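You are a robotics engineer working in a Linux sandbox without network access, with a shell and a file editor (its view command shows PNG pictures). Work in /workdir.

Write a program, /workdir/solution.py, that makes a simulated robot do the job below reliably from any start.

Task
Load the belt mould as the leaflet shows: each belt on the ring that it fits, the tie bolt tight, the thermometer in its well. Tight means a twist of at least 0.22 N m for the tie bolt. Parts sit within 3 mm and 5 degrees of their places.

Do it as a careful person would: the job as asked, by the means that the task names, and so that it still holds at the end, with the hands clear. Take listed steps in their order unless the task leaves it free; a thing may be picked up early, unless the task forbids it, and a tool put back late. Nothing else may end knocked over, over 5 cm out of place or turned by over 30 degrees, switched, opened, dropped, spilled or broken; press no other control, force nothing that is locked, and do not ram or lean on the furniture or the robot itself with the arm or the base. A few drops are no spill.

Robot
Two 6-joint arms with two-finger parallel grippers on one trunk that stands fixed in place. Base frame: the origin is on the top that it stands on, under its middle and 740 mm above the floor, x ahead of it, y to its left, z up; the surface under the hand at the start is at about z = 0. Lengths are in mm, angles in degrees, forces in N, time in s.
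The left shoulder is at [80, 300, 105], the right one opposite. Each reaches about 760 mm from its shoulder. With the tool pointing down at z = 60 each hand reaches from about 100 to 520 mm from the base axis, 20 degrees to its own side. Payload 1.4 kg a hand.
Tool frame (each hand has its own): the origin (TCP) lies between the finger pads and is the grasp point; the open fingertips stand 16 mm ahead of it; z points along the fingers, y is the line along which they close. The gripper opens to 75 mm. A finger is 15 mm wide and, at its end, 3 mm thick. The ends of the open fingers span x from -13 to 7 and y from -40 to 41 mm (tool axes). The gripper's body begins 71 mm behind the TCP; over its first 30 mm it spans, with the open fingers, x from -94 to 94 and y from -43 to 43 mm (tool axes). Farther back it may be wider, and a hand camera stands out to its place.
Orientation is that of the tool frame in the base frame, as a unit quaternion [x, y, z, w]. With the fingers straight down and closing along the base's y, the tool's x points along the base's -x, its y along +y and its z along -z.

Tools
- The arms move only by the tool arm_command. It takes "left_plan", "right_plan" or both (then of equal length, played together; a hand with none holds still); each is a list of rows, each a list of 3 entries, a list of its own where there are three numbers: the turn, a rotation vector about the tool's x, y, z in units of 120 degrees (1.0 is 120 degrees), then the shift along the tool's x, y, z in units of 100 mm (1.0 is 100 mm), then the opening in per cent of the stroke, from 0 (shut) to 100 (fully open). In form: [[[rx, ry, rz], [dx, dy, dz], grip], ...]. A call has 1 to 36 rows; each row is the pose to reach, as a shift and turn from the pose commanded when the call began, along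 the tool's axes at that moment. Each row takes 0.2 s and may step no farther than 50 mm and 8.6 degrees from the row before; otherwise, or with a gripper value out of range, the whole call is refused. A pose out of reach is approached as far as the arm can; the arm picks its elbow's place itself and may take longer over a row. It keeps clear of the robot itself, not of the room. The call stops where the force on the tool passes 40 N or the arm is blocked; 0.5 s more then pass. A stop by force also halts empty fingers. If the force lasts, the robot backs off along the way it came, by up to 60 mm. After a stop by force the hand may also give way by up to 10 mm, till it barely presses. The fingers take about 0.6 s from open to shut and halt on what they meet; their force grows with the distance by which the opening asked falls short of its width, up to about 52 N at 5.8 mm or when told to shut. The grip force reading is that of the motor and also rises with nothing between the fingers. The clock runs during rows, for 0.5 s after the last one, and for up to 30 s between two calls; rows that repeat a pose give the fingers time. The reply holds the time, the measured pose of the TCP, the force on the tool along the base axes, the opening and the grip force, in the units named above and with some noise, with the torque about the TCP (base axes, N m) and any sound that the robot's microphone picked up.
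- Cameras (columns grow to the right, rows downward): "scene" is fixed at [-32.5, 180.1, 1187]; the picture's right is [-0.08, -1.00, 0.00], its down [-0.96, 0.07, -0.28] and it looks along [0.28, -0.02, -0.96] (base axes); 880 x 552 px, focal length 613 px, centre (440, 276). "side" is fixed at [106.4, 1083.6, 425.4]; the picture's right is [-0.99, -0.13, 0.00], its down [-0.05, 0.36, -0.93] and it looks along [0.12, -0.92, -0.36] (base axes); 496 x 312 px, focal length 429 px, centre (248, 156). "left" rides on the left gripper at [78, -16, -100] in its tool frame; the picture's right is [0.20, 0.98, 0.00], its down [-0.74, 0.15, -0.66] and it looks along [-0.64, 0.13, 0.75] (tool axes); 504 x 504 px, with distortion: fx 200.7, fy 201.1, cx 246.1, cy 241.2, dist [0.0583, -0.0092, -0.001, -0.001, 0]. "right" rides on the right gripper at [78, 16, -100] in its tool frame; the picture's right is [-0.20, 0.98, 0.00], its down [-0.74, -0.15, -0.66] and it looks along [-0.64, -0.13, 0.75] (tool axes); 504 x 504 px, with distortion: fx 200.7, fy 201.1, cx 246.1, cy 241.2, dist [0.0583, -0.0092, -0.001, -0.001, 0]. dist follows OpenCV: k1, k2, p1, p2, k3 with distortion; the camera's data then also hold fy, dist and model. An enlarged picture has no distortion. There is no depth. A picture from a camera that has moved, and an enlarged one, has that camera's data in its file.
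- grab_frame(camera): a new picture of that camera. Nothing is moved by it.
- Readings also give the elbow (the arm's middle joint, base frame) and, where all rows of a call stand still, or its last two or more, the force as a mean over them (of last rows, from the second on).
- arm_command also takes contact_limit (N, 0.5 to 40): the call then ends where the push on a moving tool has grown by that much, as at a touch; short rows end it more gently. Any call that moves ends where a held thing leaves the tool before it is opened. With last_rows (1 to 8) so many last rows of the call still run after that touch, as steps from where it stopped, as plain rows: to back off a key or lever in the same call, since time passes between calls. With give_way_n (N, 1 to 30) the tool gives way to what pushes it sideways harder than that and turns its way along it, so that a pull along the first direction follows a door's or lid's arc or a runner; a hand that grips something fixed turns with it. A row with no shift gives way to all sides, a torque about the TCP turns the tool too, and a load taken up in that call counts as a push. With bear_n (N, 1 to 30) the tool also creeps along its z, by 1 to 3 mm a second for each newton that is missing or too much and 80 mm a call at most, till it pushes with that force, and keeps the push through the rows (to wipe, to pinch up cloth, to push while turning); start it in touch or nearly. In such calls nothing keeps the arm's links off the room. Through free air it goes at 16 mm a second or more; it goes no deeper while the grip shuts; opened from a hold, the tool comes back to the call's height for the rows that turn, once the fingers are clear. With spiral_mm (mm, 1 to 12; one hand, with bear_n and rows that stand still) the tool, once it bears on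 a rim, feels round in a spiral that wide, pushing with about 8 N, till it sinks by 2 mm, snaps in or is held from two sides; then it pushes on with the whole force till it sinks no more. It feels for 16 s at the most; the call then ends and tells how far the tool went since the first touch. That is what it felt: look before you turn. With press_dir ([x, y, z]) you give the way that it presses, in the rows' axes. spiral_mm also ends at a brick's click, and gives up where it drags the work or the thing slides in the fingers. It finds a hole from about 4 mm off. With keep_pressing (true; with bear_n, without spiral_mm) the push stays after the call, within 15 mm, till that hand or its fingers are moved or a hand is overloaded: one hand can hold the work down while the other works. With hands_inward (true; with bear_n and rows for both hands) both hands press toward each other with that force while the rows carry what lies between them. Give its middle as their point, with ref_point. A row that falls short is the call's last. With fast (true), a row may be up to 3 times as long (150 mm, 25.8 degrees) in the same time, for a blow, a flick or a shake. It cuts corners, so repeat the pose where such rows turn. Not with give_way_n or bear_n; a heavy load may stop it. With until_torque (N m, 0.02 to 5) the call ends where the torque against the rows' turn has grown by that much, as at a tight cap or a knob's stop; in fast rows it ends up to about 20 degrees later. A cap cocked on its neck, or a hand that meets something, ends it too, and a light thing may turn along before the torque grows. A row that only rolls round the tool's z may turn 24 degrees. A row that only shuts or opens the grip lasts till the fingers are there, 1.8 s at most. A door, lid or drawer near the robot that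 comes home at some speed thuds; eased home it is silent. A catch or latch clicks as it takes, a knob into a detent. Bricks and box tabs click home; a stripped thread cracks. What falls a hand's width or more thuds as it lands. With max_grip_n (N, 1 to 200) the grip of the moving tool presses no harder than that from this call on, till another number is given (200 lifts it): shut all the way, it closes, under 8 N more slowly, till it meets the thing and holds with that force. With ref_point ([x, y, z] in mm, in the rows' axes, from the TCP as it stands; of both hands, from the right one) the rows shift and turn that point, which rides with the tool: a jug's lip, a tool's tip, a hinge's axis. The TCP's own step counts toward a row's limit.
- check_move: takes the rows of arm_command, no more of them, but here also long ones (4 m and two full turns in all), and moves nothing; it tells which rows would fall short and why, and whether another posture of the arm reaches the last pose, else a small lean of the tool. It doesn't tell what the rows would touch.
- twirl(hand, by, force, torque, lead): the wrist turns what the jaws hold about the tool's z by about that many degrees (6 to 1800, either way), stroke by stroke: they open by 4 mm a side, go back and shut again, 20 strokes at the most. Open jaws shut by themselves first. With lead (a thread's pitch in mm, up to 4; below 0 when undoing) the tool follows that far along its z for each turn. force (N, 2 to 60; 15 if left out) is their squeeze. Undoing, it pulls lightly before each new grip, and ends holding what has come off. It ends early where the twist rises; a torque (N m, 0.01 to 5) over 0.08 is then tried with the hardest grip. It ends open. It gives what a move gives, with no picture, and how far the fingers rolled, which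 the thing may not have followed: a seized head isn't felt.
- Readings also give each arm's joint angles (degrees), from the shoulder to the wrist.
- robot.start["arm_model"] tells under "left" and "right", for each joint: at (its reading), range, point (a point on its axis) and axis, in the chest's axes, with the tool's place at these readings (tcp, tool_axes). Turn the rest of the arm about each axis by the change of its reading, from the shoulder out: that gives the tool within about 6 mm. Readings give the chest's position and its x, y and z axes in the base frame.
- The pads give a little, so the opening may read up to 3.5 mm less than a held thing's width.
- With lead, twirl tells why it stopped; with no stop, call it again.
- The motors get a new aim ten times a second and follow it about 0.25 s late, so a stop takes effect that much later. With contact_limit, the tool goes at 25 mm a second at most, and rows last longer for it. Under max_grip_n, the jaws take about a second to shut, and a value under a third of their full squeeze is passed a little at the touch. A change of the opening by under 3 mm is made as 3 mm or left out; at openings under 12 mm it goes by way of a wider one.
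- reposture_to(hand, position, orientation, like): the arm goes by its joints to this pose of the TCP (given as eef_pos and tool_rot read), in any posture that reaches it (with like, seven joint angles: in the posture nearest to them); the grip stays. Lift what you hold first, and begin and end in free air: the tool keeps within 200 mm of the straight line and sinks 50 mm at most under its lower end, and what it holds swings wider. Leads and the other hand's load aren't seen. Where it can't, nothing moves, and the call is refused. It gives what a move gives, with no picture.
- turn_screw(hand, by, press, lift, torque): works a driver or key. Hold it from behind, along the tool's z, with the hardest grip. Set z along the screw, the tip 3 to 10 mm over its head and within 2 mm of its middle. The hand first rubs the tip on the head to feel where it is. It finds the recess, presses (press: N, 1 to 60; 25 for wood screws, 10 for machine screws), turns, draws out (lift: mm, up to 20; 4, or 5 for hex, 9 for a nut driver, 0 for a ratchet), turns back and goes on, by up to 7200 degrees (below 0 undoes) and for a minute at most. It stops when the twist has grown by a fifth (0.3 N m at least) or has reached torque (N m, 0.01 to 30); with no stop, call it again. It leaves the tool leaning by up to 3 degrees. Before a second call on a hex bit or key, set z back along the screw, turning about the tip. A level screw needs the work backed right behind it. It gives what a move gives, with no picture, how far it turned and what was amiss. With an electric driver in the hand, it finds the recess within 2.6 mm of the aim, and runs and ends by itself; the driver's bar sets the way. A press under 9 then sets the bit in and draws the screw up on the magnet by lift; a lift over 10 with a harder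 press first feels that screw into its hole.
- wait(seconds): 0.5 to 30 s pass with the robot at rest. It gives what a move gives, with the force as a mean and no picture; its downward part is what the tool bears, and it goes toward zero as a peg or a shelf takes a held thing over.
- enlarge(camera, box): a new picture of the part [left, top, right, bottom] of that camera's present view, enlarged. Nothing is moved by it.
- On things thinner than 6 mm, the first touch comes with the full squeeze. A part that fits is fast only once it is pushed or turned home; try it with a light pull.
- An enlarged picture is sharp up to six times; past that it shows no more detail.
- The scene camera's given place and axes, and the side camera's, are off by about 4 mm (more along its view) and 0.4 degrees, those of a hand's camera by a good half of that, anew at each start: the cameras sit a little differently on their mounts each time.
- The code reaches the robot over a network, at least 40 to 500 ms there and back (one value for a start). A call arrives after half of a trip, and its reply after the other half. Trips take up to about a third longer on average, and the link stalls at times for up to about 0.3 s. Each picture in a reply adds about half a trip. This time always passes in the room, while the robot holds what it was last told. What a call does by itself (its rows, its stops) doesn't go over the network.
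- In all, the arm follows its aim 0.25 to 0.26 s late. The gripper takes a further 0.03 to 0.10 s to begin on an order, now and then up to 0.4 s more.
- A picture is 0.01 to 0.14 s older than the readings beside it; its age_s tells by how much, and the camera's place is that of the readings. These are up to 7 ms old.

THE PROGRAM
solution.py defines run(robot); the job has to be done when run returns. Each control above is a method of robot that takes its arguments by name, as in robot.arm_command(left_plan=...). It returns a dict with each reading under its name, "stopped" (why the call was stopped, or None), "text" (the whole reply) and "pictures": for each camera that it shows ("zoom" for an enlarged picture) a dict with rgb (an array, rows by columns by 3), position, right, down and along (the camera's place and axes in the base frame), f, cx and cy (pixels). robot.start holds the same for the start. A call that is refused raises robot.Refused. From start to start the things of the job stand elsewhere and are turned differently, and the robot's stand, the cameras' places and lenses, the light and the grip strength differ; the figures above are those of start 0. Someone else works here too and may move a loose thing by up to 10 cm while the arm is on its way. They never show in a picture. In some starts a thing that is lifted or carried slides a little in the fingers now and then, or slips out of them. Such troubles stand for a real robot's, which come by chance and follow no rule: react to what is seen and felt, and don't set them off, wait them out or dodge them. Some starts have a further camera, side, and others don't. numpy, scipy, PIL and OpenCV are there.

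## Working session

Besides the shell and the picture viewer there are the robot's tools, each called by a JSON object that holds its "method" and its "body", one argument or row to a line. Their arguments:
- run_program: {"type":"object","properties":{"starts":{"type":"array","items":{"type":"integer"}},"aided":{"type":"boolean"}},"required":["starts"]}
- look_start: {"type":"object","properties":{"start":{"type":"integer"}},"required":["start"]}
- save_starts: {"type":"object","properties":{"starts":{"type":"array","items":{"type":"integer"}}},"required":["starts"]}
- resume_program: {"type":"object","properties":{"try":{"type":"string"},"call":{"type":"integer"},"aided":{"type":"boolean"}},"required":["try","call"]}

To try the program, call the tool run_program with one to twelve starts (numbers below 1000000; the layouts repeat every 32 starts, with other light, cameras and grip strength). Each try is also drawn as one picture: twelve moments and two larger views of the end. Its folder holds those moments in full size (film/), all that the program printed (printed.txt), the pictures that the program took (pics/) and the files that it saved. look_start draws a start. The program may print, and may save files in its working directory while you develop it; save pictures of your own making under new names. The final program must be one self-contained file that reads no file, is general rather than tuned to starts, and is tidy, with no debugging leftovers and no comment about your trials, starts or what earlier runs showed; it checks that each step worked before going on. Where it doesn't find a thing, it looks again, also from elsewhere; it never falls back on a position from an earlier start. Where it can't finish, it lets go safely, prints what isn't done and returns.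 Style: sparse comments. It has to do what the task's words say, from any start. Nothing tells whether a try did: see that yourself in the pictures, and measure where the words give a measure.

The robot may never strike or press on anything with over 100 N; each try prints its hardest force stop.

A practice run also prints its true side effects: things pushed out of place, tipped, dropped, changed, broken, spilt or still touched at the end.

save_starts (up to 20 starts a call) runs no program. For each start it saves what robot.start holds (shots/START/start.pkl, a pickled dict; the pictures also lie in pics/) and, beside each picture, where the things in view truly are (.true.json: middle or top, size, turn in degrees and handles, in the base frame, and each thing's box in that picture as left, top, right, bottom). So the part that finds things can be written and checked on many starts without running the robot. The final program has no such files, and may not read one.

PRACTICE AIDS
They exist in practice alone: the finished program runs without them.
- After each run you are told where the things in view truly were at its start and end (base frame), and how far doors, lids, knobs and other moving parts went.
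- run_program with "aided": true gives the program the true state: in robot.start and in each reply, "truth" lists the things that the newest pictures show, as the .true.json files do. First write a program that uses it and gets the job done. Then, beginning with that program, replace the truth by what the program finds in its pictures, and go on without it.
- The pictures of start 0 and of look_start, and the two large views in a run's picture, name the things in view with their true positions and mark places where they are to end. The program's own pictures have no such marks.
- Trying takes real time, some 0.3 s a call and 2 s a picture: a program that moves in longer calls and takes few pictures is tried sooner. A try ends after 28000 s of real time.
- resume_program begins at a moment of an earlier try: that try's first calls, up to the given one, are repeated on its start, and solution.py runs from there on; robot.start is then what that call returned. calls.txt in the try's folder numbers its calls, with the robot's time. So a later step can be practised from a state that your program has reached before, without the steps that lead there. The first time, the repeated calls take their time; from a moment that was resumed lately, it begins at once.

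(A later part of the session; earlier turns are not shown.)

```bash
cd /workdir && cat dev/p60*.py dev/p70*.py
```

```text
# ---------------------------------------------------------------- knowing the table

LEAST_MERIT = dict.fromkeys(ROUND, 0.6) | {'base': 0.55, 'holder': 0.5, 'roll': 0.55, 'bolt': 0.52, 'thermometer': 0.48}
MOULD = [f'{kind} {size}' for size in SIZES for kind in ('ring', 'belt')] + ['cover', 'collar']
NEEDED = ['base', 'leaflet'] + MOULD + list(RODS)
SEATS = {f'{kind} {size}': 18 + 21 * i + rise for i, size in enumerate(SIZES) for kind, rise in (('ring', 0), ('belt', 8))}
SEATS.update(cover=123, collar=137)


def upright(T):
    return abs(T[2, 2]) > 0.95


class Table:
    """What stands where, kept up to date from pictures together with the errors of arms and cameras."""

    def __init__(self, robot):
        self.robot, self.estimate, self.things, self.stacked = robot, Estimate(), {}, {}
        self.mirages = []
        self.arms = {hand: Arm(robot, hand, self.estimate) for hand in SIDES}
        self.cameras = {hand: arm.camera for hand, arm in self.arms.items()}
        self.lenses = {camera: View(picture) for camera, picture in robot.start['pictures'].items()}
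        for camera in set(self.lenses) - set(SIDES):
            T = self.lenses[camera].T
            self.cameras[camera] = Frame(self.estimate, camera, T, freedom((4, 4, 8), (0.4, 0.4, 0.4), T[:3, :3]))

    def __getitem__(self, name):
        return self.things[name].pose

    def middle(self, name):
        return apply(self[name], SHAPES[name].centre)

    def put(self, name, T, doubt=8.0):
        """Notes a thing as lying free at the pose T."""
        if name in RODS and not upright(T):
            free = rod_freedom(T, doubt, 4.0)
        else:
            free = freedom((doubt, doubt, 0), (0, 0, 0 if isinstance(SHAPES[name], Lathe) else 3))
        self.things[name] = Frame(self.estimate, name, T, free, pivot=apply(T, SHAPES[name].centre))
        self.stacked.pop(name, None)
        for part, local in list(self.stacked.items()) * (name == 'base'):
            self.fix(part, local)

    def fix(self, name, local):
        """Notes a part as sitting on the mould, at a pose given from the base."""
        self.stacked[name] = local
        self.mount(name, self.things['base'], local, freedom((0.4, 0.4, 2.5 if name in RODS else 0.2)))

    def forget(self, name):
        self.stacked.pop(name, None)
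        for each in [name] + list(self.stacked) * (name == 'base'):
            self.things.pop(each, None)

    def mount(self, name, parent, T, free, pivot=None):
        """Notes a thing as riding on a hand or on the base, at the pose T there."""
        self.things[name] = Frame(self.estimate, name, T, free, parent, pivot)

    def solids(self, but=()):
        return [(SHAPES[name], thing.pose) for name, thing in self.things.items() if name not in but]

    def aim_view(self, view, but=()):
        """Gives a view its camera's best known pose and all that may hide things from it."""
        view.T, view.screens = self.cameras[view.camera].pose, self.solids(but)
        for hand, arm in self.arms.items():
            if 'fingers' not in but:
                view.screens.append((fingers(arm.width), arm.pose))
            if hand == view.camera:
                view.screens.append((PALM, arm.pose))
            else:
                centres, radii = arm.balls(arm.q, body_balls(hand))
                view.screens.append((Balls(centres, np.minimum(0.75 * radii, 45)), np.eye(4)))

    def take(self, camera, box=None):
        if box is None:
            return self.robot.grab_frame(camera=camera)['pictures'][camera]
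        return self.robot.enlarge(camera=camera, box=box)['pictures']['zoom']

    def view(self, camera, picture):
        view = View(picture, camera)
        self.aim_view(view)
        return view

    def wide(self, camera):
        return self.view(camera, self.take(camera))

    def close_up(self, camera, point, radius):
        """An enlarged view of a ball round a point."""
        lens = self.lenses[camera]
        lens.T = self.cameras[camera].pose
        half = np.clip(radius * lens.scale(point) / lens.size[1], 0.09, 0.49) * lens.size
        centre = np.clip(lens.project(point), half, lens.size - half)
        return self.view(camera, self.take(camera, np.r_[centre - half, centre + half].round().astype(int).tolist()))

    def overview(self, camera):
        width, height = self.lenses[camera].size.tolist()
        boxes = [[width * i // 3, height * j // 3, width * (i + 1) // 3, height * (j + 1) // 3]
                 for i in range(3) for j in range(3)]
        return self.view(camera, stitched(self.take(camera), [self.take(camera, box) for box in boxes], 2.4))

    def measure(self, view, frame, shape, least=0.55, blur=1.0):
        """Fits a shape that rides on a frame, and corrects the estimate by it; gives the fit if it holds."""
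        camera, T, C = self.cameras[view.camera], frame.pose, view.T
        pivot = apply(T, shape.centre)
        if Contour(view, shape, T, most=60).share < 0.2:
            return None

        def drift():
            D = C @ inv(camera.pose) @ frame.pose @ inv(T)
            return np.r_[apply(D, pivot) - pivot, rotvec(D[:3, :3])]

        H = self.estimate.slopes(camera.keys + frame.keys, drift)
        free = np.linalg.cholesky(2 * H @ self.estimate.P @ H.T + np.diag([1, 1, 1, 0.2, 0.2, 0.2])).T
        fit = Fit(view, shape, T, free, shape is BOLT)
        if fit.support < max(least, 0.62):
            fit = max(fit, Fit(view, shape, T, free, shape is not BOLT), key=lambda each: each.support)
        if fit.support < least or fit.share < 0.2 or fit.count < 15:
            return None
        noise = blur * np.hypot(0.3, 0.15 * view.scale(pivot))
        root = np.linalg.cholesky(fit.firmness * min(10, fit.count / 8) / noise ** 2 + 1e-9 * np.eye(6)).T
        back = inv(free.T)
        return fit if self.estimate.update(root @ back @ H, lambda: root @ (back @ drift() - fit.x), 6.0) else None

    def sight(self, view, name, least=0.55):
        self.aim_view(view, [name])
        fit = self.measure(view, self.things[name], SHAPES[name], least - 0.1 * (name in RODS))
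        if fit and name in RODS and not self.things[name].parent:
            self.bed_down(name)
        return fit

    def bed_down(self, name):
        """Corrects the pose of a loose rod, whose height is hard to see, so that it rests on something."""
        balls = load_balls(SHAPES[name], np.eye(4), 4)
        under = apply(self[name], balls[:, :3]) * [1, 1, 0] + 5 * UP
        sure, possible = np.zeros((2, len(balls)))
        for other in self.things:
            top = {'holder': 12, 'belt': 12, 'base': 18}.get(other.split()[0], 0)
            beside = SHAPES[other].distance(apply(inv(self[other]), under))
            sure, possible = np.maximum(sure, top * (beside < -3)), np.maximum(possible, top * (beside < 5))

        def misfit():
            heights = apply(self[name], balls[:, :3])[:, 2] - balls[:, 3] + 0.5
            return np.array([min((heights - sure).min(), 0) + max((heights - possible).min(), 0)])

        self.estimate.update(self.estimate.slopes([name], misfit), misfit, 12.0)

    def sight_fingers(self, view):
        self.aim_view(view, ['fingers'])
        view.screens = []
        arm = self.arms[view.camera]
        return self.measure(view, arm, fingers(arm.width), 0.5)

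    def landmarks(self, view):
        """The things that stand still and are well within a view, the largest first."""
        names = [name for name, thing in self.things.items() if name in ('base', 'holder', *ROUND)
                 and thing.parent not in self.arms.values()]
        px = view.project(np.array([self.middle(name) for name in names]))
        sizes = {name: SHAPES[name].bound * view.scale(self.middle(name)) for name in names}
        return sorted((name for name, p in zip(names, px) if (0 < p).all() and (p < view.size).all()
                       and 10 < sizes[name] < 600), key=sizes.get, reverse=True)

    def align(self, view, most=8):
        """Corrects the estimate by the landmarks in a view, first as a whole; gives how many fit."""
        names = self.landmarks(view)[:most]
        if len(names) > 1:
            self.aim_view(view, names)
            group = Body(*[(SHAPES[name], inv(self[names[0]]) @ self[name]) for name in names])
            self.measure(view, self.things[names[0]], group, 0.35, 6.0)
        return sum(bool(self.sight(view, name)) for name in names)

    def free_for(self, name, T):
        """Whether a thing at the pose T leaves room for those already found."""
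        centre = apply(T, SHAPES[name].centre)
        for other in set(self.things) - {name, *RODS}:
            if name in RODS and not upright(T) and other.split()[0] in ('belt', 'holder'):
                continue
            local = apply(inv(self[other]), centre[None]) * [1, 1, 0] + 5 * UP
            if SHAPES[other].distance(local)[0] < 9 or (other in ROUND and norm(local[0, :2]) < SHAPES[other].radius):
                return False
        return True

    def discover(self, search, names):
        names = [name for name in names if name not in self.things and name not in self.stacked]
        if not names:
            return
        self.aim_view(search.view)
        search.blank_out()
        found = [(score - 0.12 * sum(name == other and gap(T, S)[0] < 25 for other, S in self.mirages), name, T)
                 for name in names for score, T in search.candidates(name, self.free_for)]
        for score, name, T in sorted(found, key=lambda each: -each[0]):
            if name not in self.things and score > LEAST_MERIT[name] and self.free_for(name, T):
                self.put(name, T, 15.0)
                self.sight(search.view, name, 0.4)

    def discover_leaflet(self, view):
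        self.aim_view(view)
        base = self['base']
        free = freedom((40, 20, 2), (1, 0, 4), base[:3, :3])
        fit = max((Fit(view, LEAFLET, base @ shift(x, 340), free, True) for x in (-100, -50, 0)),
                  key=lambda fit: fit.support * fit.share ** 0.3)
        if fit.support > 0.4 and fit.share > 0.3:
            self.put('leaflet', fit.T)

    def survey(self, view, *region):
        """Adds what a view shows of the things not yet found, the large ones first."""
        search = Search(view, *region)
        self.discover(search, ['base', 'holder', 'roll'])
        if 'base' in self.things and 'leaflet' not in self.things:
            self.discover_leaflet(view.halved())
        for names in (MOULD, ['bolt'], ['thermometer']):
            self.discover(search, names)


# ---------------------------------------------------------------- moving about

RAISED = np.array([0, -27.7, 96.6, 33.1, 0, 0])
TUCKED = np.array([0, -42, 92, 82, 0, 0])
PARKED = np.array([75, -3, 60, 45, 0, 0])
# Postures that between them leave all of the table open to the fixed camera.
ASIDE = [PARKED, np.array([125, 30, 18, 80, 0, 0]), np.r_[-5, PARKED[1:]], np.r_[40, PARKED[1:]]]
EFFORT = np.array([6.0, 6.0, 5.0, 3.5, 3.0, 1.5])


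def shortfall(value, enough):
    """A cost that grows from 0 to 1 as a margin shrinks from enough to nothing."""
    return np.clip(1 - value / enough, 0, None) ** 2


def lifted(T, height):
    return shift(z=height) @ T


def parked(arm, posture=PARKED):
    return np.r_[posture[0] * SIDES[arm.hand], posture[1:]]


class Room:
    """The free space for one arm, with what it holds."""

    def __init__(self, table, arm, opening=None, but=(), alone=False, berth=0):
        self.arm = arm
        self.carried = self.riding(table, arm, arm.opening if opening is None else opening, but)
        self.solids = table.solids([*but, *(each.load for each in table.arms.values())]) + [(MAST, np.eye(4))]
        self.solids += [(PEDESTAL, shift(*each.foot)) for each in table.arms.values() if each is not arm]
        if 'leaflet' in table.things:
            self.solids += [(BOARD, table['leaflet']), (BOXES, table['leaflet'])]
        for other in table.arms.values():
            if other is not arm:
                carried = self.riding(table, other, other.width, but)
                centres, radii = other.balls(parked(other) if alone else other.q, carried)
                self.solids.append((Balls(centres, radii + berth), np.eye(4)))

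    @staticmethod
    def riding(table, arm, opening, but=()):
        balls = [hand_balls(arm.hand, opening)]
        if arm.load and arm.load not in but:
            balls.append(load_balls(SHAPES[arm.load], table.things[arm.load].local))
        return np.vstack(balls)

    def gaps(self, qs, floor=0.0):
        """The least distance to anything, and to postures where the arm was stopped, for each set of joint angles."""
        centres, radii = self.arm.balls(qs, self.carried)
        gaps = np.minimum(centres[..., 2] - radii - floor, 60)
        for shape, T in self.solids:
            near = np.nonzero(norm(centres - apply(T, shape.centre), axis=-1) - radii - shape.bound < np.minimum(gaps, 40))
            if len(near[0]):
                gaps[near] = np.minimum(gaps[near], shape.distance(apply(inv(T), centres[near])) - radii[near[-1]])
        hand = centres[:, 12:]
        upper_arm = (norm(hand[:, :, None] - centres[:, None, :7], axis=-1) - radii[:7]).min(2)
        foot = PEDESTAL.distance((hand - self.arm.foot).reshape(-1, 3)).reshape(upper_arm.shape)
        gaps = np.minimum(gaps.min(1), (np.minimum(upper_arm, foot) - radii[12:]).min(1))
        for q in self.arm.mishaps:
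            away = norm(centres - self.arm.balls(q, self.carried)[0], axis=-1).max(1)
            gaps = np.minimum(gaps, 5 - 3 * len(self.arm.mishaps) + away / 4)
        return gaps

    def best(self, paths, extra=0.0, least=2.0, enough=12.0):
        """Of tool poses by [step of a path, kind, variant]: each kind's least awkward variant, and its cost."""
        paths = np.asarray(paths)
        qs = self.arm.joints(paths)
        play = slack(qs).min(0)
        heights = (paths[..., 2, :3] @ self.carried[:, :3].T + paths[..., 2, 3:] - self.carried[:, 3]).min(0)
        strain = shortfall(qs[..., 2].min(0) - 14, 35) + 2 * shortfall(play, 12) + norm(qs[0, ..., 4:] / [90, 150], axis=-1)
        strain += extra + 4 * shortfall(heights[..., self.carried[:, 3] > 10].min(-1), enough)
        strain[(play < 2) | (heights.min(-1) < least - 1)] = np.inf
        variants, costs = np.zeros(len(play), int), np.full(len(play), np.inf)
        for choice in strain.argsort(1).T:
            i = np.flatnonzero(strain[np.arange(len(play)), choice] < costs)
            if not len(i):
                break
            gaps = np.min([self.gaps(q[i, choice[i]], -enough) for q in qs], 0)
            cost = np.where(gaps < least, np.inf, 4 * shortfall(gaps, enough) + strain[i, choice[i]])
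            variants[i] = np.where(cost < costs[i], choice[i], variants[i])
            costs[i] = np.minimum(cost, costs[i])
        return variants, costs

    def route(self, start, goal):
        """Waypoints in joint space, from a road map whose roads are checked as they are wanted; loads stay low."""
        ends = np.array([start, goal])
        margins, places = self.gaps(ends, 10), forward(self.arm.hand, ends)[:, :3, 3]
        random = np.random.default_rng(1)
        for count, spread, least in ((250, 0.7, 22), (15, 1.5, 22), (250, 1.5, 14), (15, 2.5, 10), (250, 2.5, 6)):
            t = random.random((count, 1))
            noise = random.normal(size=(count, 6)) * random.random((count, 1)) * spread * [18, 25, 25, 10, 12, 12]
            noise[:, 3] -= noise[:, 1] + noise[:, 2]
            high = [np.r_[q[0], RAISED[1:4], q[4:] * k] for q in ends for k in (0, 1)]
            high += [np.r_[turn, TUCKED[1:]] for turn in np.linspace(start[0], goal[0], 5)]
            high += [self.arm.joints(lifted(T, rise)) for T in self.arm.at(ends) for rise in (25, 50)]
            nodes = np.vstack([start + t * (goal - start) + noise, *high, *self.arm.waypoints[-20:]])
            nodes = np.clip(nodes[~np.isnan(nodes).any(1)], LOWEST + 3, HIGHEST - 3)
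            nodes = np.vstack([ends, nodes[self.gaps(nodes, 10) > least - 2]])
            lengths = cdist(nodes * EFFORT, nodes * EFFORT)
            heights = forward(self.arm.hand, nodes)[:, 2, 3] * bool(self.arm.load)
            costs, checked = lengths * (1 + ((heights + heights[:, None]) / 300) ** 2) + 30, set()
            while len(checked) < 900:
                total, before = dijkstra(costs, indices=0, return_predecessors=True)
                if total[1] > 1e6:
                    break
                path = [1]
                while path[0]:
                    path.insert(0, before[path[0]])
                roads = [road for road in zip(path, path[1:]) if road not in checked]
                if not roads:
                    return list(nodes[path])
                for i, j in roads:
                    qs = np.linspace(nodes[i], nodes[j], int(lengths[i, j] / 14) + 3)
                    gaps, away = self.gaps(qs, 10), cdist(forward(self.arm.hand, qs)[:, :3, 3], places)
                    clear = (gaps > (np.minimum(margins, 0.7 * margins) - 2 + away * least / 100).min(1, initial=least)).all()
                    toll = lengths[i, j] * 4 * shortfall(gaps, 40).mean() if clear else 1e7
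                    costs[i, j] = costs[j, i] = costs[i, j] + toll
                    checked |= {(i, j), (j, i)}
        raise Trouble(f'no free way for the {self.arm.hand} arm')

    def paced(self, waypoints, step):
        """Rows along straight legs in joint space, easing in and out of each leg and slow where it is tight."""
        rows = []
        for a, b in zip(waypoints, waypoints[1:]):
            qs = np.linspace(a, b, 25)
            far = norm(np.diff(self.arm.balls(qs, self.carried)[0], axis=0), axis=-1).max(1)
            speeds = np.clip(0.9 * self.gaps((qs[1:] + qs[:-1]) / 2), 10, step)
            times = np.r_[0, np.cumsum(np.maximum(far / speeds, np.abs(b - a).max() / 24 / 7) + 1e-6)]
            ramp = np.cumsum([0.4] + [1] * int(times[-1]) + [0.5, 0.1])
            rows += [a + (b - a) * t for t in np.interp(ramp / ramp[-1], times / times[-1], np.linspace(0, 1, 25))]
        return rows


class Mover:
    """Takes the arms from place to place, and their cameras to what they are to see."""

    def __init__(self, table):
        self.table, self.arms = table, list(table.arms.values())

    def other(self, arm):
        return next(each for each in self.arms if each is not arm)

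    def travel(self, arm, goal, opening=None, settle=True):
        """Goes to a tool pose or to joint angles by a free way; the fingers narrow only when they are there."""
        goal = arm.joints(goal) if goal.ndim == 2 else goal
        if slack(goal) < -1.5:
            raise Trouble(f'{arm.hand} arm cannot reach')
        widest = max(arm.opening, opening or 0)
        room = Room(self.table, arm, max(widest, arm.width))
        waypoints = room.route(arm.aim, goal)
        arm.play(room.paced(waypoints, 30 if arm.load else 40), widest)
        arm.waypoints += waypoints[:-1]
        if settle:
            arm.settle([goal], opening)

    def park(self, arm, posture=PARKED):
        if np.abs(arm.aim - parked(arm, posture)).max() > 4:
            self.travel(arm, parked(arm, posture), settle=False)

    def make_room(self, arm):
        """Takes the other arm out of the way, unless it holds something."""
        if not self.other(arm).load:
            self.park(self.other(arm))

    def vantage(self, arm, point, distance, aside=0, tilt=0):
        """A tool pose from which the hand's camera sees a point well, and its cost."""
        yaws, tilts, nearer = np.mgrid[-75:76:15, -30:91:6, 0:3].reshape(3, -1)
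        ahead = bearing(point - arm.foot)
        poses = np.array([downward(point, ahead + a, t) @ shift(5, 0, distance * (0.22 * k - 1))
                          for a, t, k in zip(yaws, tilts, nearer)])
        room = Room(self.table, arm, alone=not self.other(arm).load, berth=20)
        variants, costs = room.best([[poses]], np.abs(yaws - aside) / 15 + np.abs(tilts - tilt) / 25 + nearer / 2, 20, 45)
        return poses[variants[0]], costs[0]

    def observers(self, *look):
        """The arms, the one with the better vantage first."""
        return sorted(self.arms, key=lambda arm: self.vantage(arm, *look)[1])

    def behold(self, arm, point, distance=170, aside=0, tilt=0):
        """Brings a hand's camera to look at a point; gives its wide view, or None if it cannot."""
        T, cost = self.vantage(arm, point, distance, aside, tilt)
        if np.isinf(cost):
            return None
        self.make_room(arm)
        self.travel(arm, T)
        view = self.table.wide(arm.hand)
        self.table.sight_fingers(view)
        self.table.align(view)
        return view

    def unfold(self):
        """Lifts both hands from where they start to above all that stands on the table."""
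        for arm in self.arms:
            arm.play(Room(self.table, arm).paced([arm.aim, np.r_[arm.aim[0], RAISED[1:]]], 40))

    def look_from_above(self, wanted):
        """Surveys with the fixed camera, with the arms swung here and there, until the wanted things are found."""
        for posture in ASIDE:
            if all(name in self.table.things for name in wanted):
                return
            for arm in self.arms:
                self.park(arm, posture)
            self.table.survey(self.table.overview('scene'))

    def look_around(self, wanted):
        """Goes over the table with the hands' cameras, until the wanted things are found."""
        spots = apply(self.table['base'], [(x, y, 0) for x in (0, -220, 220, -440, 440) for y in (-150, 120)])
        for spot in spots:
            if all(name in self.table.things for name in wanted):
                return
            view = self.behold(self.observers(spot, 210)[0], spot, 210)
            if view:
                self.table.survey(view, spot[:2] - 230, spot[:2] + 230)

    def calibrate(self, arm):
        """Looks at known things from several postures, which shows the errors of the arm."""
        points = [self.table.middle(name) for name in self.table.things if name in ('base', *ROUND)]
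        points.sort(key=lambda point: norm(point - arm.foot) + 1000 * (point[0] < arm.foot[0] + 30))
        points = sorted(points[:7], key=lambda point: bearing(point - arm.foot))
        middle = np.mean(points, 0)
        for point, distance, aside in ((middle, 200, 0), (points[0], 150, -30), (points[-1], 150, 30),
                                       (self.table.middle('base'), 170, -30)):
            self.behold(arm, point, distance, aside)
```

```bash
cd /workdir && cat dev/p75*.py dev/p80*.py
```

```text
# ---------------------------------------------------------------- taking and leaving things

PAD = np.array([-1.5, 0.0, 8.0])
FINGERTIPS = np.array([(5, 0, 14.5), (-13, 0, 14.5)])
SPINS = np.array([pose(rz(a)) for a in range(0, 360, 10)])


class Hold:
    """A way to hold a thing: its pose T in the tool frame, and the width between the pads."""

    def __init__(self, T, width, force, cost=0.0):
        self.T, self.width, self.force, self.cost = T, width, force, cost
        self.opening = min(width + 12, STROKE)
        self.height = apply(inv(T), PAD)[2]


def part_holds(name):
    """Rings by their body, belts by their wall, the others by their sides."""
    radius, kind = SHAPES[name].radius, name.split()[0]
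    width, force, tips = {'ring': (2 * radius - 8, 30, 11.5), 'belt': (4, 12, 7.5)}.get(kind, (2 * radius, 30, 3.5))
    holds = []
    for tilt in range(-35, 51, 5):
        tool = downward((0, 0, 0), 0, tilt) @ shift(*-PAD)
        tool = lifted(tool, tips - apply(tool, FINGERTIPS)[:, 2].min())
        for aside in (radius - 1.65, 1.65 - radius) if kind == 'belt' else (0,):
            holds.append(Hold(inv(shift(y=aside) @ tool), width, force, abs(tilt - 8) / 40))
    return holds


def rod_holds(shape, height, width, slants, cost):
    """Holds across the axis at a height; slant is the angle from the fingers to the rod's tip."""
    outline = np.vstack([beads((6, 0, 14), (6, 0, -70), 29), beads((-6, 0, 12), (-78, 0, -71), 37)])
    hand = np.vstack([outline + [0, width / 2 + 2.5, 0], beads((-90, 0, -60), (90, 0, -80), 40)])
    poses = [shift(*PAD) @ pose(ry(180 + slant)) @ shift(z=-height) for slant in slants]
    return [Hold(T, width, 35, cost + (slant < 0) / 2) for T, slant in zip(poses, slants)
            if shape.distance(apply(inv(T), hand)).min() > 2]


def both_ways(*span):
    return [sign * slant for slant in range(*span) for sign in (1, -1)]


HOLDS = {name: part_holds(name) for name in MOULD}
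HOLDS['bolt'] = [hold for height, width, cost in ((120, 8, 0), (108, 8, 0.3), (80, 8, 0.6), (162, 38, 2))
                 for hold in rod_holds(BOLT, height, width, both_ways(54, 125, 10), cost)]
HOLDS['thermometer'] = (rod_holds(THERMOMETER, 62, 38, range(-50, 111, 10), 0)
                        + rod_holds(THERMOMETER, 22, 3.8, both_ways(90, 181, 15), 0)
                        + rod_holds(THERMOMETER, 34, 3.8, both_ways(75, 121, 15), 0.5))
RESTS = {'bolt': [pose(rz(yaw)) @ lying(85, 11.5, 5.5) for yaw in range(0, 360, 30)],
         'thermometer': [ON_DIAL] + [pose(rz(yaw)) @ lying(34, 12, 17) for yaw in range(0, 360, 45)]}
MEETINGS = [pose(rz(yaw) @ ry(90), (x, 0, z)) @ shift(z=-40)
            for x, z in ((230, 200), (330, 230), (400, 300)) for yaw in (-115, -90, -65, 65, 90, 115)]


def backed(T, distance, in_air=False):
    """Tool poses drawn back from a grasp: along the fingers, or as nearly upwards as the pads allow."""
    way = -T[..., :3, 2] if in_air else unit(UP - T[..., 2:3, 1] * T[..., :3, 1])
    T = T.copy()
    T[..., :3, 3] += distance * way
    return T


def aligned(R, T):
    """The pose with the origin and axis of T whose spin about that axis is nearest to the turn R."""
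    return pose(swing(R[:3, 2], T[:3, 2]) @ R[:3, :3], T[:3, 3])


class Plan:
    """For each hand and hold of a thing: what it costs to get it to its goal, and where to take it first."""

    def __init__(self, costs):
        self.costs, self.stations = costs, {}

    def add(self, stations, stances, partners=None):
        """Allows for a change of grip at each station: on the table or, between partner holds, in the air."""
        before = self.costs.copy()
        for T in stations:
            here = stances(T)
            onward = here + before
            onward = onward.min() if partners is None else np.where(partners, onward[::-1, None], np.inf).min(2)
            for key in zip(*np.nonzero(here + onward + 1 < self.costs)):
                self.stations[key] = T, partners is not None
            self.costs = np.minimum(self.costs, here + onward + 1)


class Handler(Mover):
    """Picks things up, hands them over and sets them down."""

    def holder(self, name):
        return next((arm for arm in self.arms if arm.load == name), None)

    def stances(self, arm, name, T, holds, backs=(0, 20, 50), but=(), in_air=False, alone=True):
        """For each hold of a thing at the pose T: the best spin about its axis, and the cost."""
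        poses = T @ SPINS @ inv([hold.T for hold in holds])[:, None]
        openings = np.array([hold.opening for hold in holds])
        askew = np.abs(poses[..., 2, 1]) * (0 if in_air else 3)
        spins, costs = np.zeros(len(holds), int), np.zeros(len(holds))
        for opening in set(openings):
            i = openings == opening
            room = Room(self.table, arm, opening, [name, *but], alone)
            spins[i], costs[i] = room.best([backed(poses[i], back, in_air) for back in backs], askew[i])
        return SPINS[spins], costs + [hold.cost / 2 for hold in holds]

    def ratings(self, name, T, **options):
        return np.array([self.stances(arm, name, T, HOLDS[name], **options)[1] for arm in self.arms])

    def rests(self, name, attitudes=None):
        """Poses in which a thing may be left on the table, with room round it and near both arms."""
        table, shape = self.table, SHAPES[name]
        spots = apply(table['base'], np.mgrid[-330:331:30, -150:181:30, 0:1].reshape(3, -1).T)
        solids = table.solids([name]) + [(MAST, np.eye(4))] + [(PEDESTAL, shift(*arm.foot)) for arm in self.arms]
        awkward = sum((norm(spots - arm.foot, axis=1) - 330) ** 2 for arm in self.arms) ** 0.5
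        attitudes, rests = attitudes or RESTS.get(name, [np.eye(4)] * 3), []
        for T in attitudes:
            axis = apply(T, np.linspace(0, shape.top, 6)[:, None] * UP) * [1, 1, 0] + 6 * UP
            points = (spots[:, None] + axis).reshape(-1, 3)
            gaps = np.min([solid.distance(apply(inv(S), points)) for solid, S in solids], 0)
            gaps = gaps.reshape(len(spots), -1).min(1) - shape.radius
            best = np.argmin(awkward + 300 * shortfall(gaps, 60) + 3000 * shortfall(gaps, 20))
            rests.append(shift(*spots[best]) @ T)
            awkward = awkward + 150 / len(attitudes) * (norm(spots - spots[best], axis=1) < 70)
        return rests

    def check_place(self, arm, name, margin):
        """Makes sure that a thing lies where it is thought to; seeks it nearby if not."""
        table = self.table
        was = table.middle(name)
        view = table.close_up(arm.hand, was, SHAPES[name].bound + margin)
        if table.sight(view, name):
            return
        if self.holder(name):
            self.sight_load(self.holder(name), view)
            return
        table.put(name, table[name], 6.0)
        if not table.sight(view, name, 0.6):
            had = table[name]
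            table.forget(name)
            table.survey(table.wide(arm.hand), was[:2] - 170, was[:2] + 170)
            if name not in table.things:
                table.mirages.append((name, had))
            raise Trouble(f'{name} was not where it had been seen')

    def inspect(self, name):
        """Has a near look at a thing that lies on the table."""
        point = self.table.middle(name)
        arm = self.observers(point, 170)[0]
        if self.behold(arm, point, 170):
            self.check_place(arm, name, 45)

    def pick(self, arm, name, hold, spin):
        """Takes a thing from the table, or from the other hand."""
        table, giver = self.table, self.holder(name)
        turn = table[name] @ spin

        def grasp(back):
            return backed(aligned(turn, table[name]) @ inv(hold.T), back, bool(giver))

        self.make_room(arm)
        self.travel(arm, grasp(50), hold.opening)
        self.check_place(arm, name, 35)
        arm.go(grasp(20))
        self.check_place(arm, name, 18)
        try:
            if arm.go(grasp(0), 6, 1.4, shake=1.3, shaking=0.8, free=False) > 4:
                raise Trouble(f'something keeps the hand from {name}')
            self.close_on(arm, name, hold)
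        except Trouble:
            for other in HOLDS[name]:
                other.cost += 2 * np.less(gap(other.T, hold.T), (15, 12)).all()
            raise
        if giver:
            giver.grip(giver.hold.opening + 8)
            giver.load = None
        leaving = giver or arm
        leaving.play(leaving.line(backed(leaving.at(leaving.aim), 45, bool(giver)), 10))
        if name in RODS:
            self.sight_load(arm)

    def close_on(self, arm, name, hold):
        arm.grip(0, max_grip_n=hold.force)
        if not max(hold.width - 4.5, 1.0) < arm.width < hold.width + 2.5:
            arm.grip(hold.opening)
            raise Trouble(f'the grip on {name} failed')
        held = inv(arm.pose) @ self.table[name]
        held[1, 3] += hold.T[1, 3] - apply(held, hold.height * UP)[1]
        arm.load, arm.hold = name, hold
        self.doubt_hold(arm, held)

    def doubt_hold(self, arm, held=None, scale=1.0):
        """Allows for the load having slid in the fingers."""
        held = self.table.things[arm.load].local if held is None else held
        free = freedom((1.5 * scale, 0.5, 1.5 * scale), (1.5, 2.5 * scale, 1.5))
        self.table.mount(arm.load, arm, held, free, PAD)

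    def sight_load(self, arm, view=None):
        """Looks how a thing sits in the hand; tells whether it could be seen."""
        table = self.table
        view = view or table.close_up(arm.hand, table.middle(arm.load), SHAPES[arm.load].bound + 20)
        for scale, least in ((1, 0.55), (4, 0.6)):
            self.doubt_hold(arm, scale=scale)
            if table.sight(view, arm.load, least):
                return True
        self.doubt_hold(arm, scale=2)
        self.feel_load(arm)
        return False

    def feel_load(self, arm):
        name = arm.load
        arm.grip(0)
        if arm.width < max(arm.hold.width - 6, 1.0):
            arm.load = None
            self.table.forget(name)
            raise Trouble(f'{name} has slipped out of the hand')

    def bearer(self, arm, T, **options):
        """The spin about its axis in which a hand best brings its load to the pose T, as a turn of the load."""
        held = copy(arm.hold)
        held.T = self.table.things[arm.load].local
        spins, costs = self.stances(arm, arm.load, T, [held], **options)
        if np.isinf(costs[0]):
            raise Trouble(f'{arm.hand} arm cannot bring {arm.load} to its place')
        return T @ spins[0] @ inv(held.T)

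    def carrying(self, arm, turn, T):
        """The tool pose near a given turn that puts the load's origin and axis on those of T."""
        held = self.table.things[arm.load].local
        return aligned(turn @ held, T) @ inv(held)

    def release(self, arm, opening):
        arm.grip(opening)
        name, arm.load = arm.load, None
        self.table.put(name, self.table[name], 3.0)

    def set_down(self, arm, T):
        name, turn = arm.load, self.bearer(arm, T, backs=(2, 35))
        self.make_room(arm)
        self.travel(arm, backed(self.carrying(arm, turn, T), 25))
        spare = 0 if self.sight_load(arm) else 2
        arm.go(self.carrying(arm, turn, lifted(T, spare)), 5, 2.0, shake=1.3, shaking=0.8, free=False)
        self.release(arm, arm.hold.opening)
        self.table.put(name, T, 3.0)
        arm.retreat(backed(arm.at(arm.aim), 45), 10)
        self.check_place(arm, name, 30)

    def drag(self, arm, name, way):
        """Slides a part over the table, under the shut fingertips of the outstretched arm."""
        table, shape = self.table, SHAPES[name]
        tilts, sides, leads = np.array(np.meshgrid(range(46, 77, 2), (-1, 1), (3, 6, 9, 12))).reshape(3, -1)
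        spots = np.outer(leads - (shape.radius - 3) * name.startswith('belt'), -unit(way)) + shape.top * UP

        def poses(step, steeper=0):
            return np.array([downward(table[name][:3, 3] + spot + step, bearing(-way) - 14 * side, tilt - steeper)
                             @ pose(rz(90 * side)) @ shift(z=-14) for tilt, side, spot in zip(tilts, sides, spots)])

        def path():
            steps = np.array([poses(22 * UP), poses(0), poses(way, 12)])
            room = Room(table, arm, 0, [name], True)
            variants, costs = room.best(steps[:, None], tilts / 12 - leads / 4, enough=10)
            if np.isinf(costs[0]):
                raise Trouble(f'{name} lies out of reach')
            return steps[:, variants[0]]

        self.make_room(arm)
        arm.grip(0, max_grip_n=12)
        self.travel(arm, path()[0])
        self.check_place(arm, name, 35)
        above, touch, end = path()
        self.travel(arm, above)
        pressed = shift(*2 * unit(way) - 18 * UP) @ touch
        arm.play(arm.line(pressed, 2) + arm.line(lifted(end, -30), 1.5, pressed), behind=45)
        arm.go(lifted(end, 30), 10)
        table.forget(name)

    def plan(self, name, goal_costs):
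        """Adds changes of grip to a plan until there is an easy way to the goal."""
        plan, start = Plan(goal_costs), self.ratings(name, self.table[name])
        heights = np.array([hold.height for hold in HOLDS[name]])
        partners = heights - heights[:, None] > 25
        if name == 'thermometer' and (start + plan.costs).min() > 5:
            plan.add(MEETINGS, lambda T: self.ratings(name, T, backs=(0, 50), in_air=True), partners)
        for enough in (5 + 3 * (name in RODS), 99):
            if (start + plan.costs).min() > enough:
                plan.add(self.rests(name), lambda T: self.ratings(name, T))
        return plan

    def take(self, name, plan):
        """Takes a thing with the hand and hold that suit a plan best; gives their numbers."""
        giver = self.holder(name)
        ways = [self.stances(arm, name, self.table[name], HOLDS[name], in_air=bool(giver), alone=not giver)
                for arm in self.arms]
        costs = plan.costs + [cost + (np.inf if arm is giver else 0) for arm, (_, cost) in zip(self.arms, ways)]
        a, h = np.unravel_index(costs.argmin(), costs.shape)
        if np.isinf(costs[a, h]):
            raise Trouble(f'no hand can take {name}')
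        self.pick(self.arms[a], name, HOLDS[name][h], ways[a][0][h])
        return a, h

    def fetch(self, name, goal_costs):
        """Gets a thing into a hand that can bring it to its goal; gives that arm."""
        plan = self.plan(name, goal_costs)
        for _ in range(5):
            key = self.take(name, plan)
            arm = self.arms[key[0]]
            if key not in plan.stations:
                return arm
            T, in_air = plan.stations[key]
            if in_air:
                self.travel(arm, self.carrying(arm, self.bearer(arm, T, backs=(0, 50), in_air=True), T))
                self.sight_load(arm)
            else:
                self.set_down(arm, T)
        raise Trouble(f'{name} does not come within reach')


# ---------------------------------------------------------------- stacking the mould

class Stacker(Handler):
    """Puts rings, belts, cover and collar on the base."""

    def seat(self, name):
        """Where a part belongs: on the axis of the part that it slips over."""
        below = ['base'] + [other for other in MOULD[:MOULD.index(name)] if not other.startswith('belt')]
        return shift(*self.table[below[-1]][:2, 3], SEATS[name])

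    def see_mould(self, arm, name):
        """Looks at the top of the mould, where the named part belongs; gives the view."""
        below = (['base'] + MOULD[:MOULD.index(name)])[-3:]
        for radius in (65, 150)[len(below) == 1:]:
            view = self.table.close_up(arm.hand, self.seat(name)[:3, 3] + 10 * UP, radius)
            if sum(bool(self.table.sight(view, other)) for other in below):
                return view
        raise Lost('the mould is not where it had been seen')

    def stack(self, name):
        table, belt = self.table, name.startswith('belt')
        touch = 13 if belt else 5
        way = dict(backs=(8 * belt, touch + 25), but=['base', 'ring' + name[4:]])
        arm = self.holder(name) or self.fetch(name, self.ratings(name, self.seat(name), **way))
        turn = self.bearer(arm, self.seat(name), **way)

        def over(height):
            return self.carrying(arm, turn, lifted(self.seat(name), height))

        self.make_room(arm)
        self.travel(arm, over(touch + 22))
        for step in range(5):
            if not (self.sight_load(arm, self.see_mould(arm, name)) or self.sight_load(arm)):
                raise Trouble(f'{name} is not seen in the hand')
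            if step and norm((table[name] - self.seat(name))[:2, 3]) < 0.8 + 0.2 * step:
                break
            arm.go(over(touch + 4), 8, 1.2)
        # A belt is let go when the finger inside it is about to meet its ring.
        lowest = 14 + SEATS[name] - apply(over(0), FINGERTIPS)[:, 2].min() if belt else -0.5
        arm.go(over(lowest), 3, 2.0, shake=1.2, shaking=0.8, free=False)
        self.release(arm, arm.width + 4 if belt else arm.hold.opening)
        for _ in range(4):
            arm.retreat(lifted(arm.at(arm.aim), 28), 6)
            if self.seated(arm, name):
                return
            if not belt or norm((table[name] - self.seat(name))[:2, 3]) > 8:
                break
            self.press_belt(arm, name)
        raise Trouble(f'{name} does not sit in its place')

    def press_belt(self, arm, name):
        """Pushes a belt that hangs on its ring down with both fingertips."""
        T = arm.at(arm.aim)
        T = pose(swing(T[:3, 1], T[:3, 1] * [1, 1, 0]) @ T[:3, :3])
        tips = apply(T, FINGERTIPS)
        T[:3, 3] = self.seat(name)[:3, 3] + 12 * UP - [*tips.mean(0)[:2], tips[:, 2].min()]
        arm.go(lifted(T, 16), 8, 1.0, opening=2 * SHAPES[name].radius - 7)
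        arm.go(lifted(T, -0.5), 2, 2.0, shake=1.2, shaking=0.8, free=False)

    def seated(self, arm, name):
        """Looks whether a part sits in its place, and if so notes it as part of the mould."""
        table = self.table
        base = table.things['base']
        for scale in (1, 2.5):
            table.mount(name, base, inv(base.pose) @ self.seat(name), scale * freedom((1.5, 1.5, 3), (4, 4, 0)))
            if table.sight(self.see_mould(arm, name), name):
                break
        else:
            table.forget(name)
            raise Trouble(f'{name} is not seen in its place')
        off, lean = (table[name] - self.seat(name))[:3, 3], angle(table[name][:3, 2], UP)
        if norm(off) > 2.2 or lean > 3.5:
            table.put(name, table[name], 3.0)
            return False
        table.fix(name, inv(base.pose) @ shift(*off[:2] / 2) @ self.seat(name))
        return True
```

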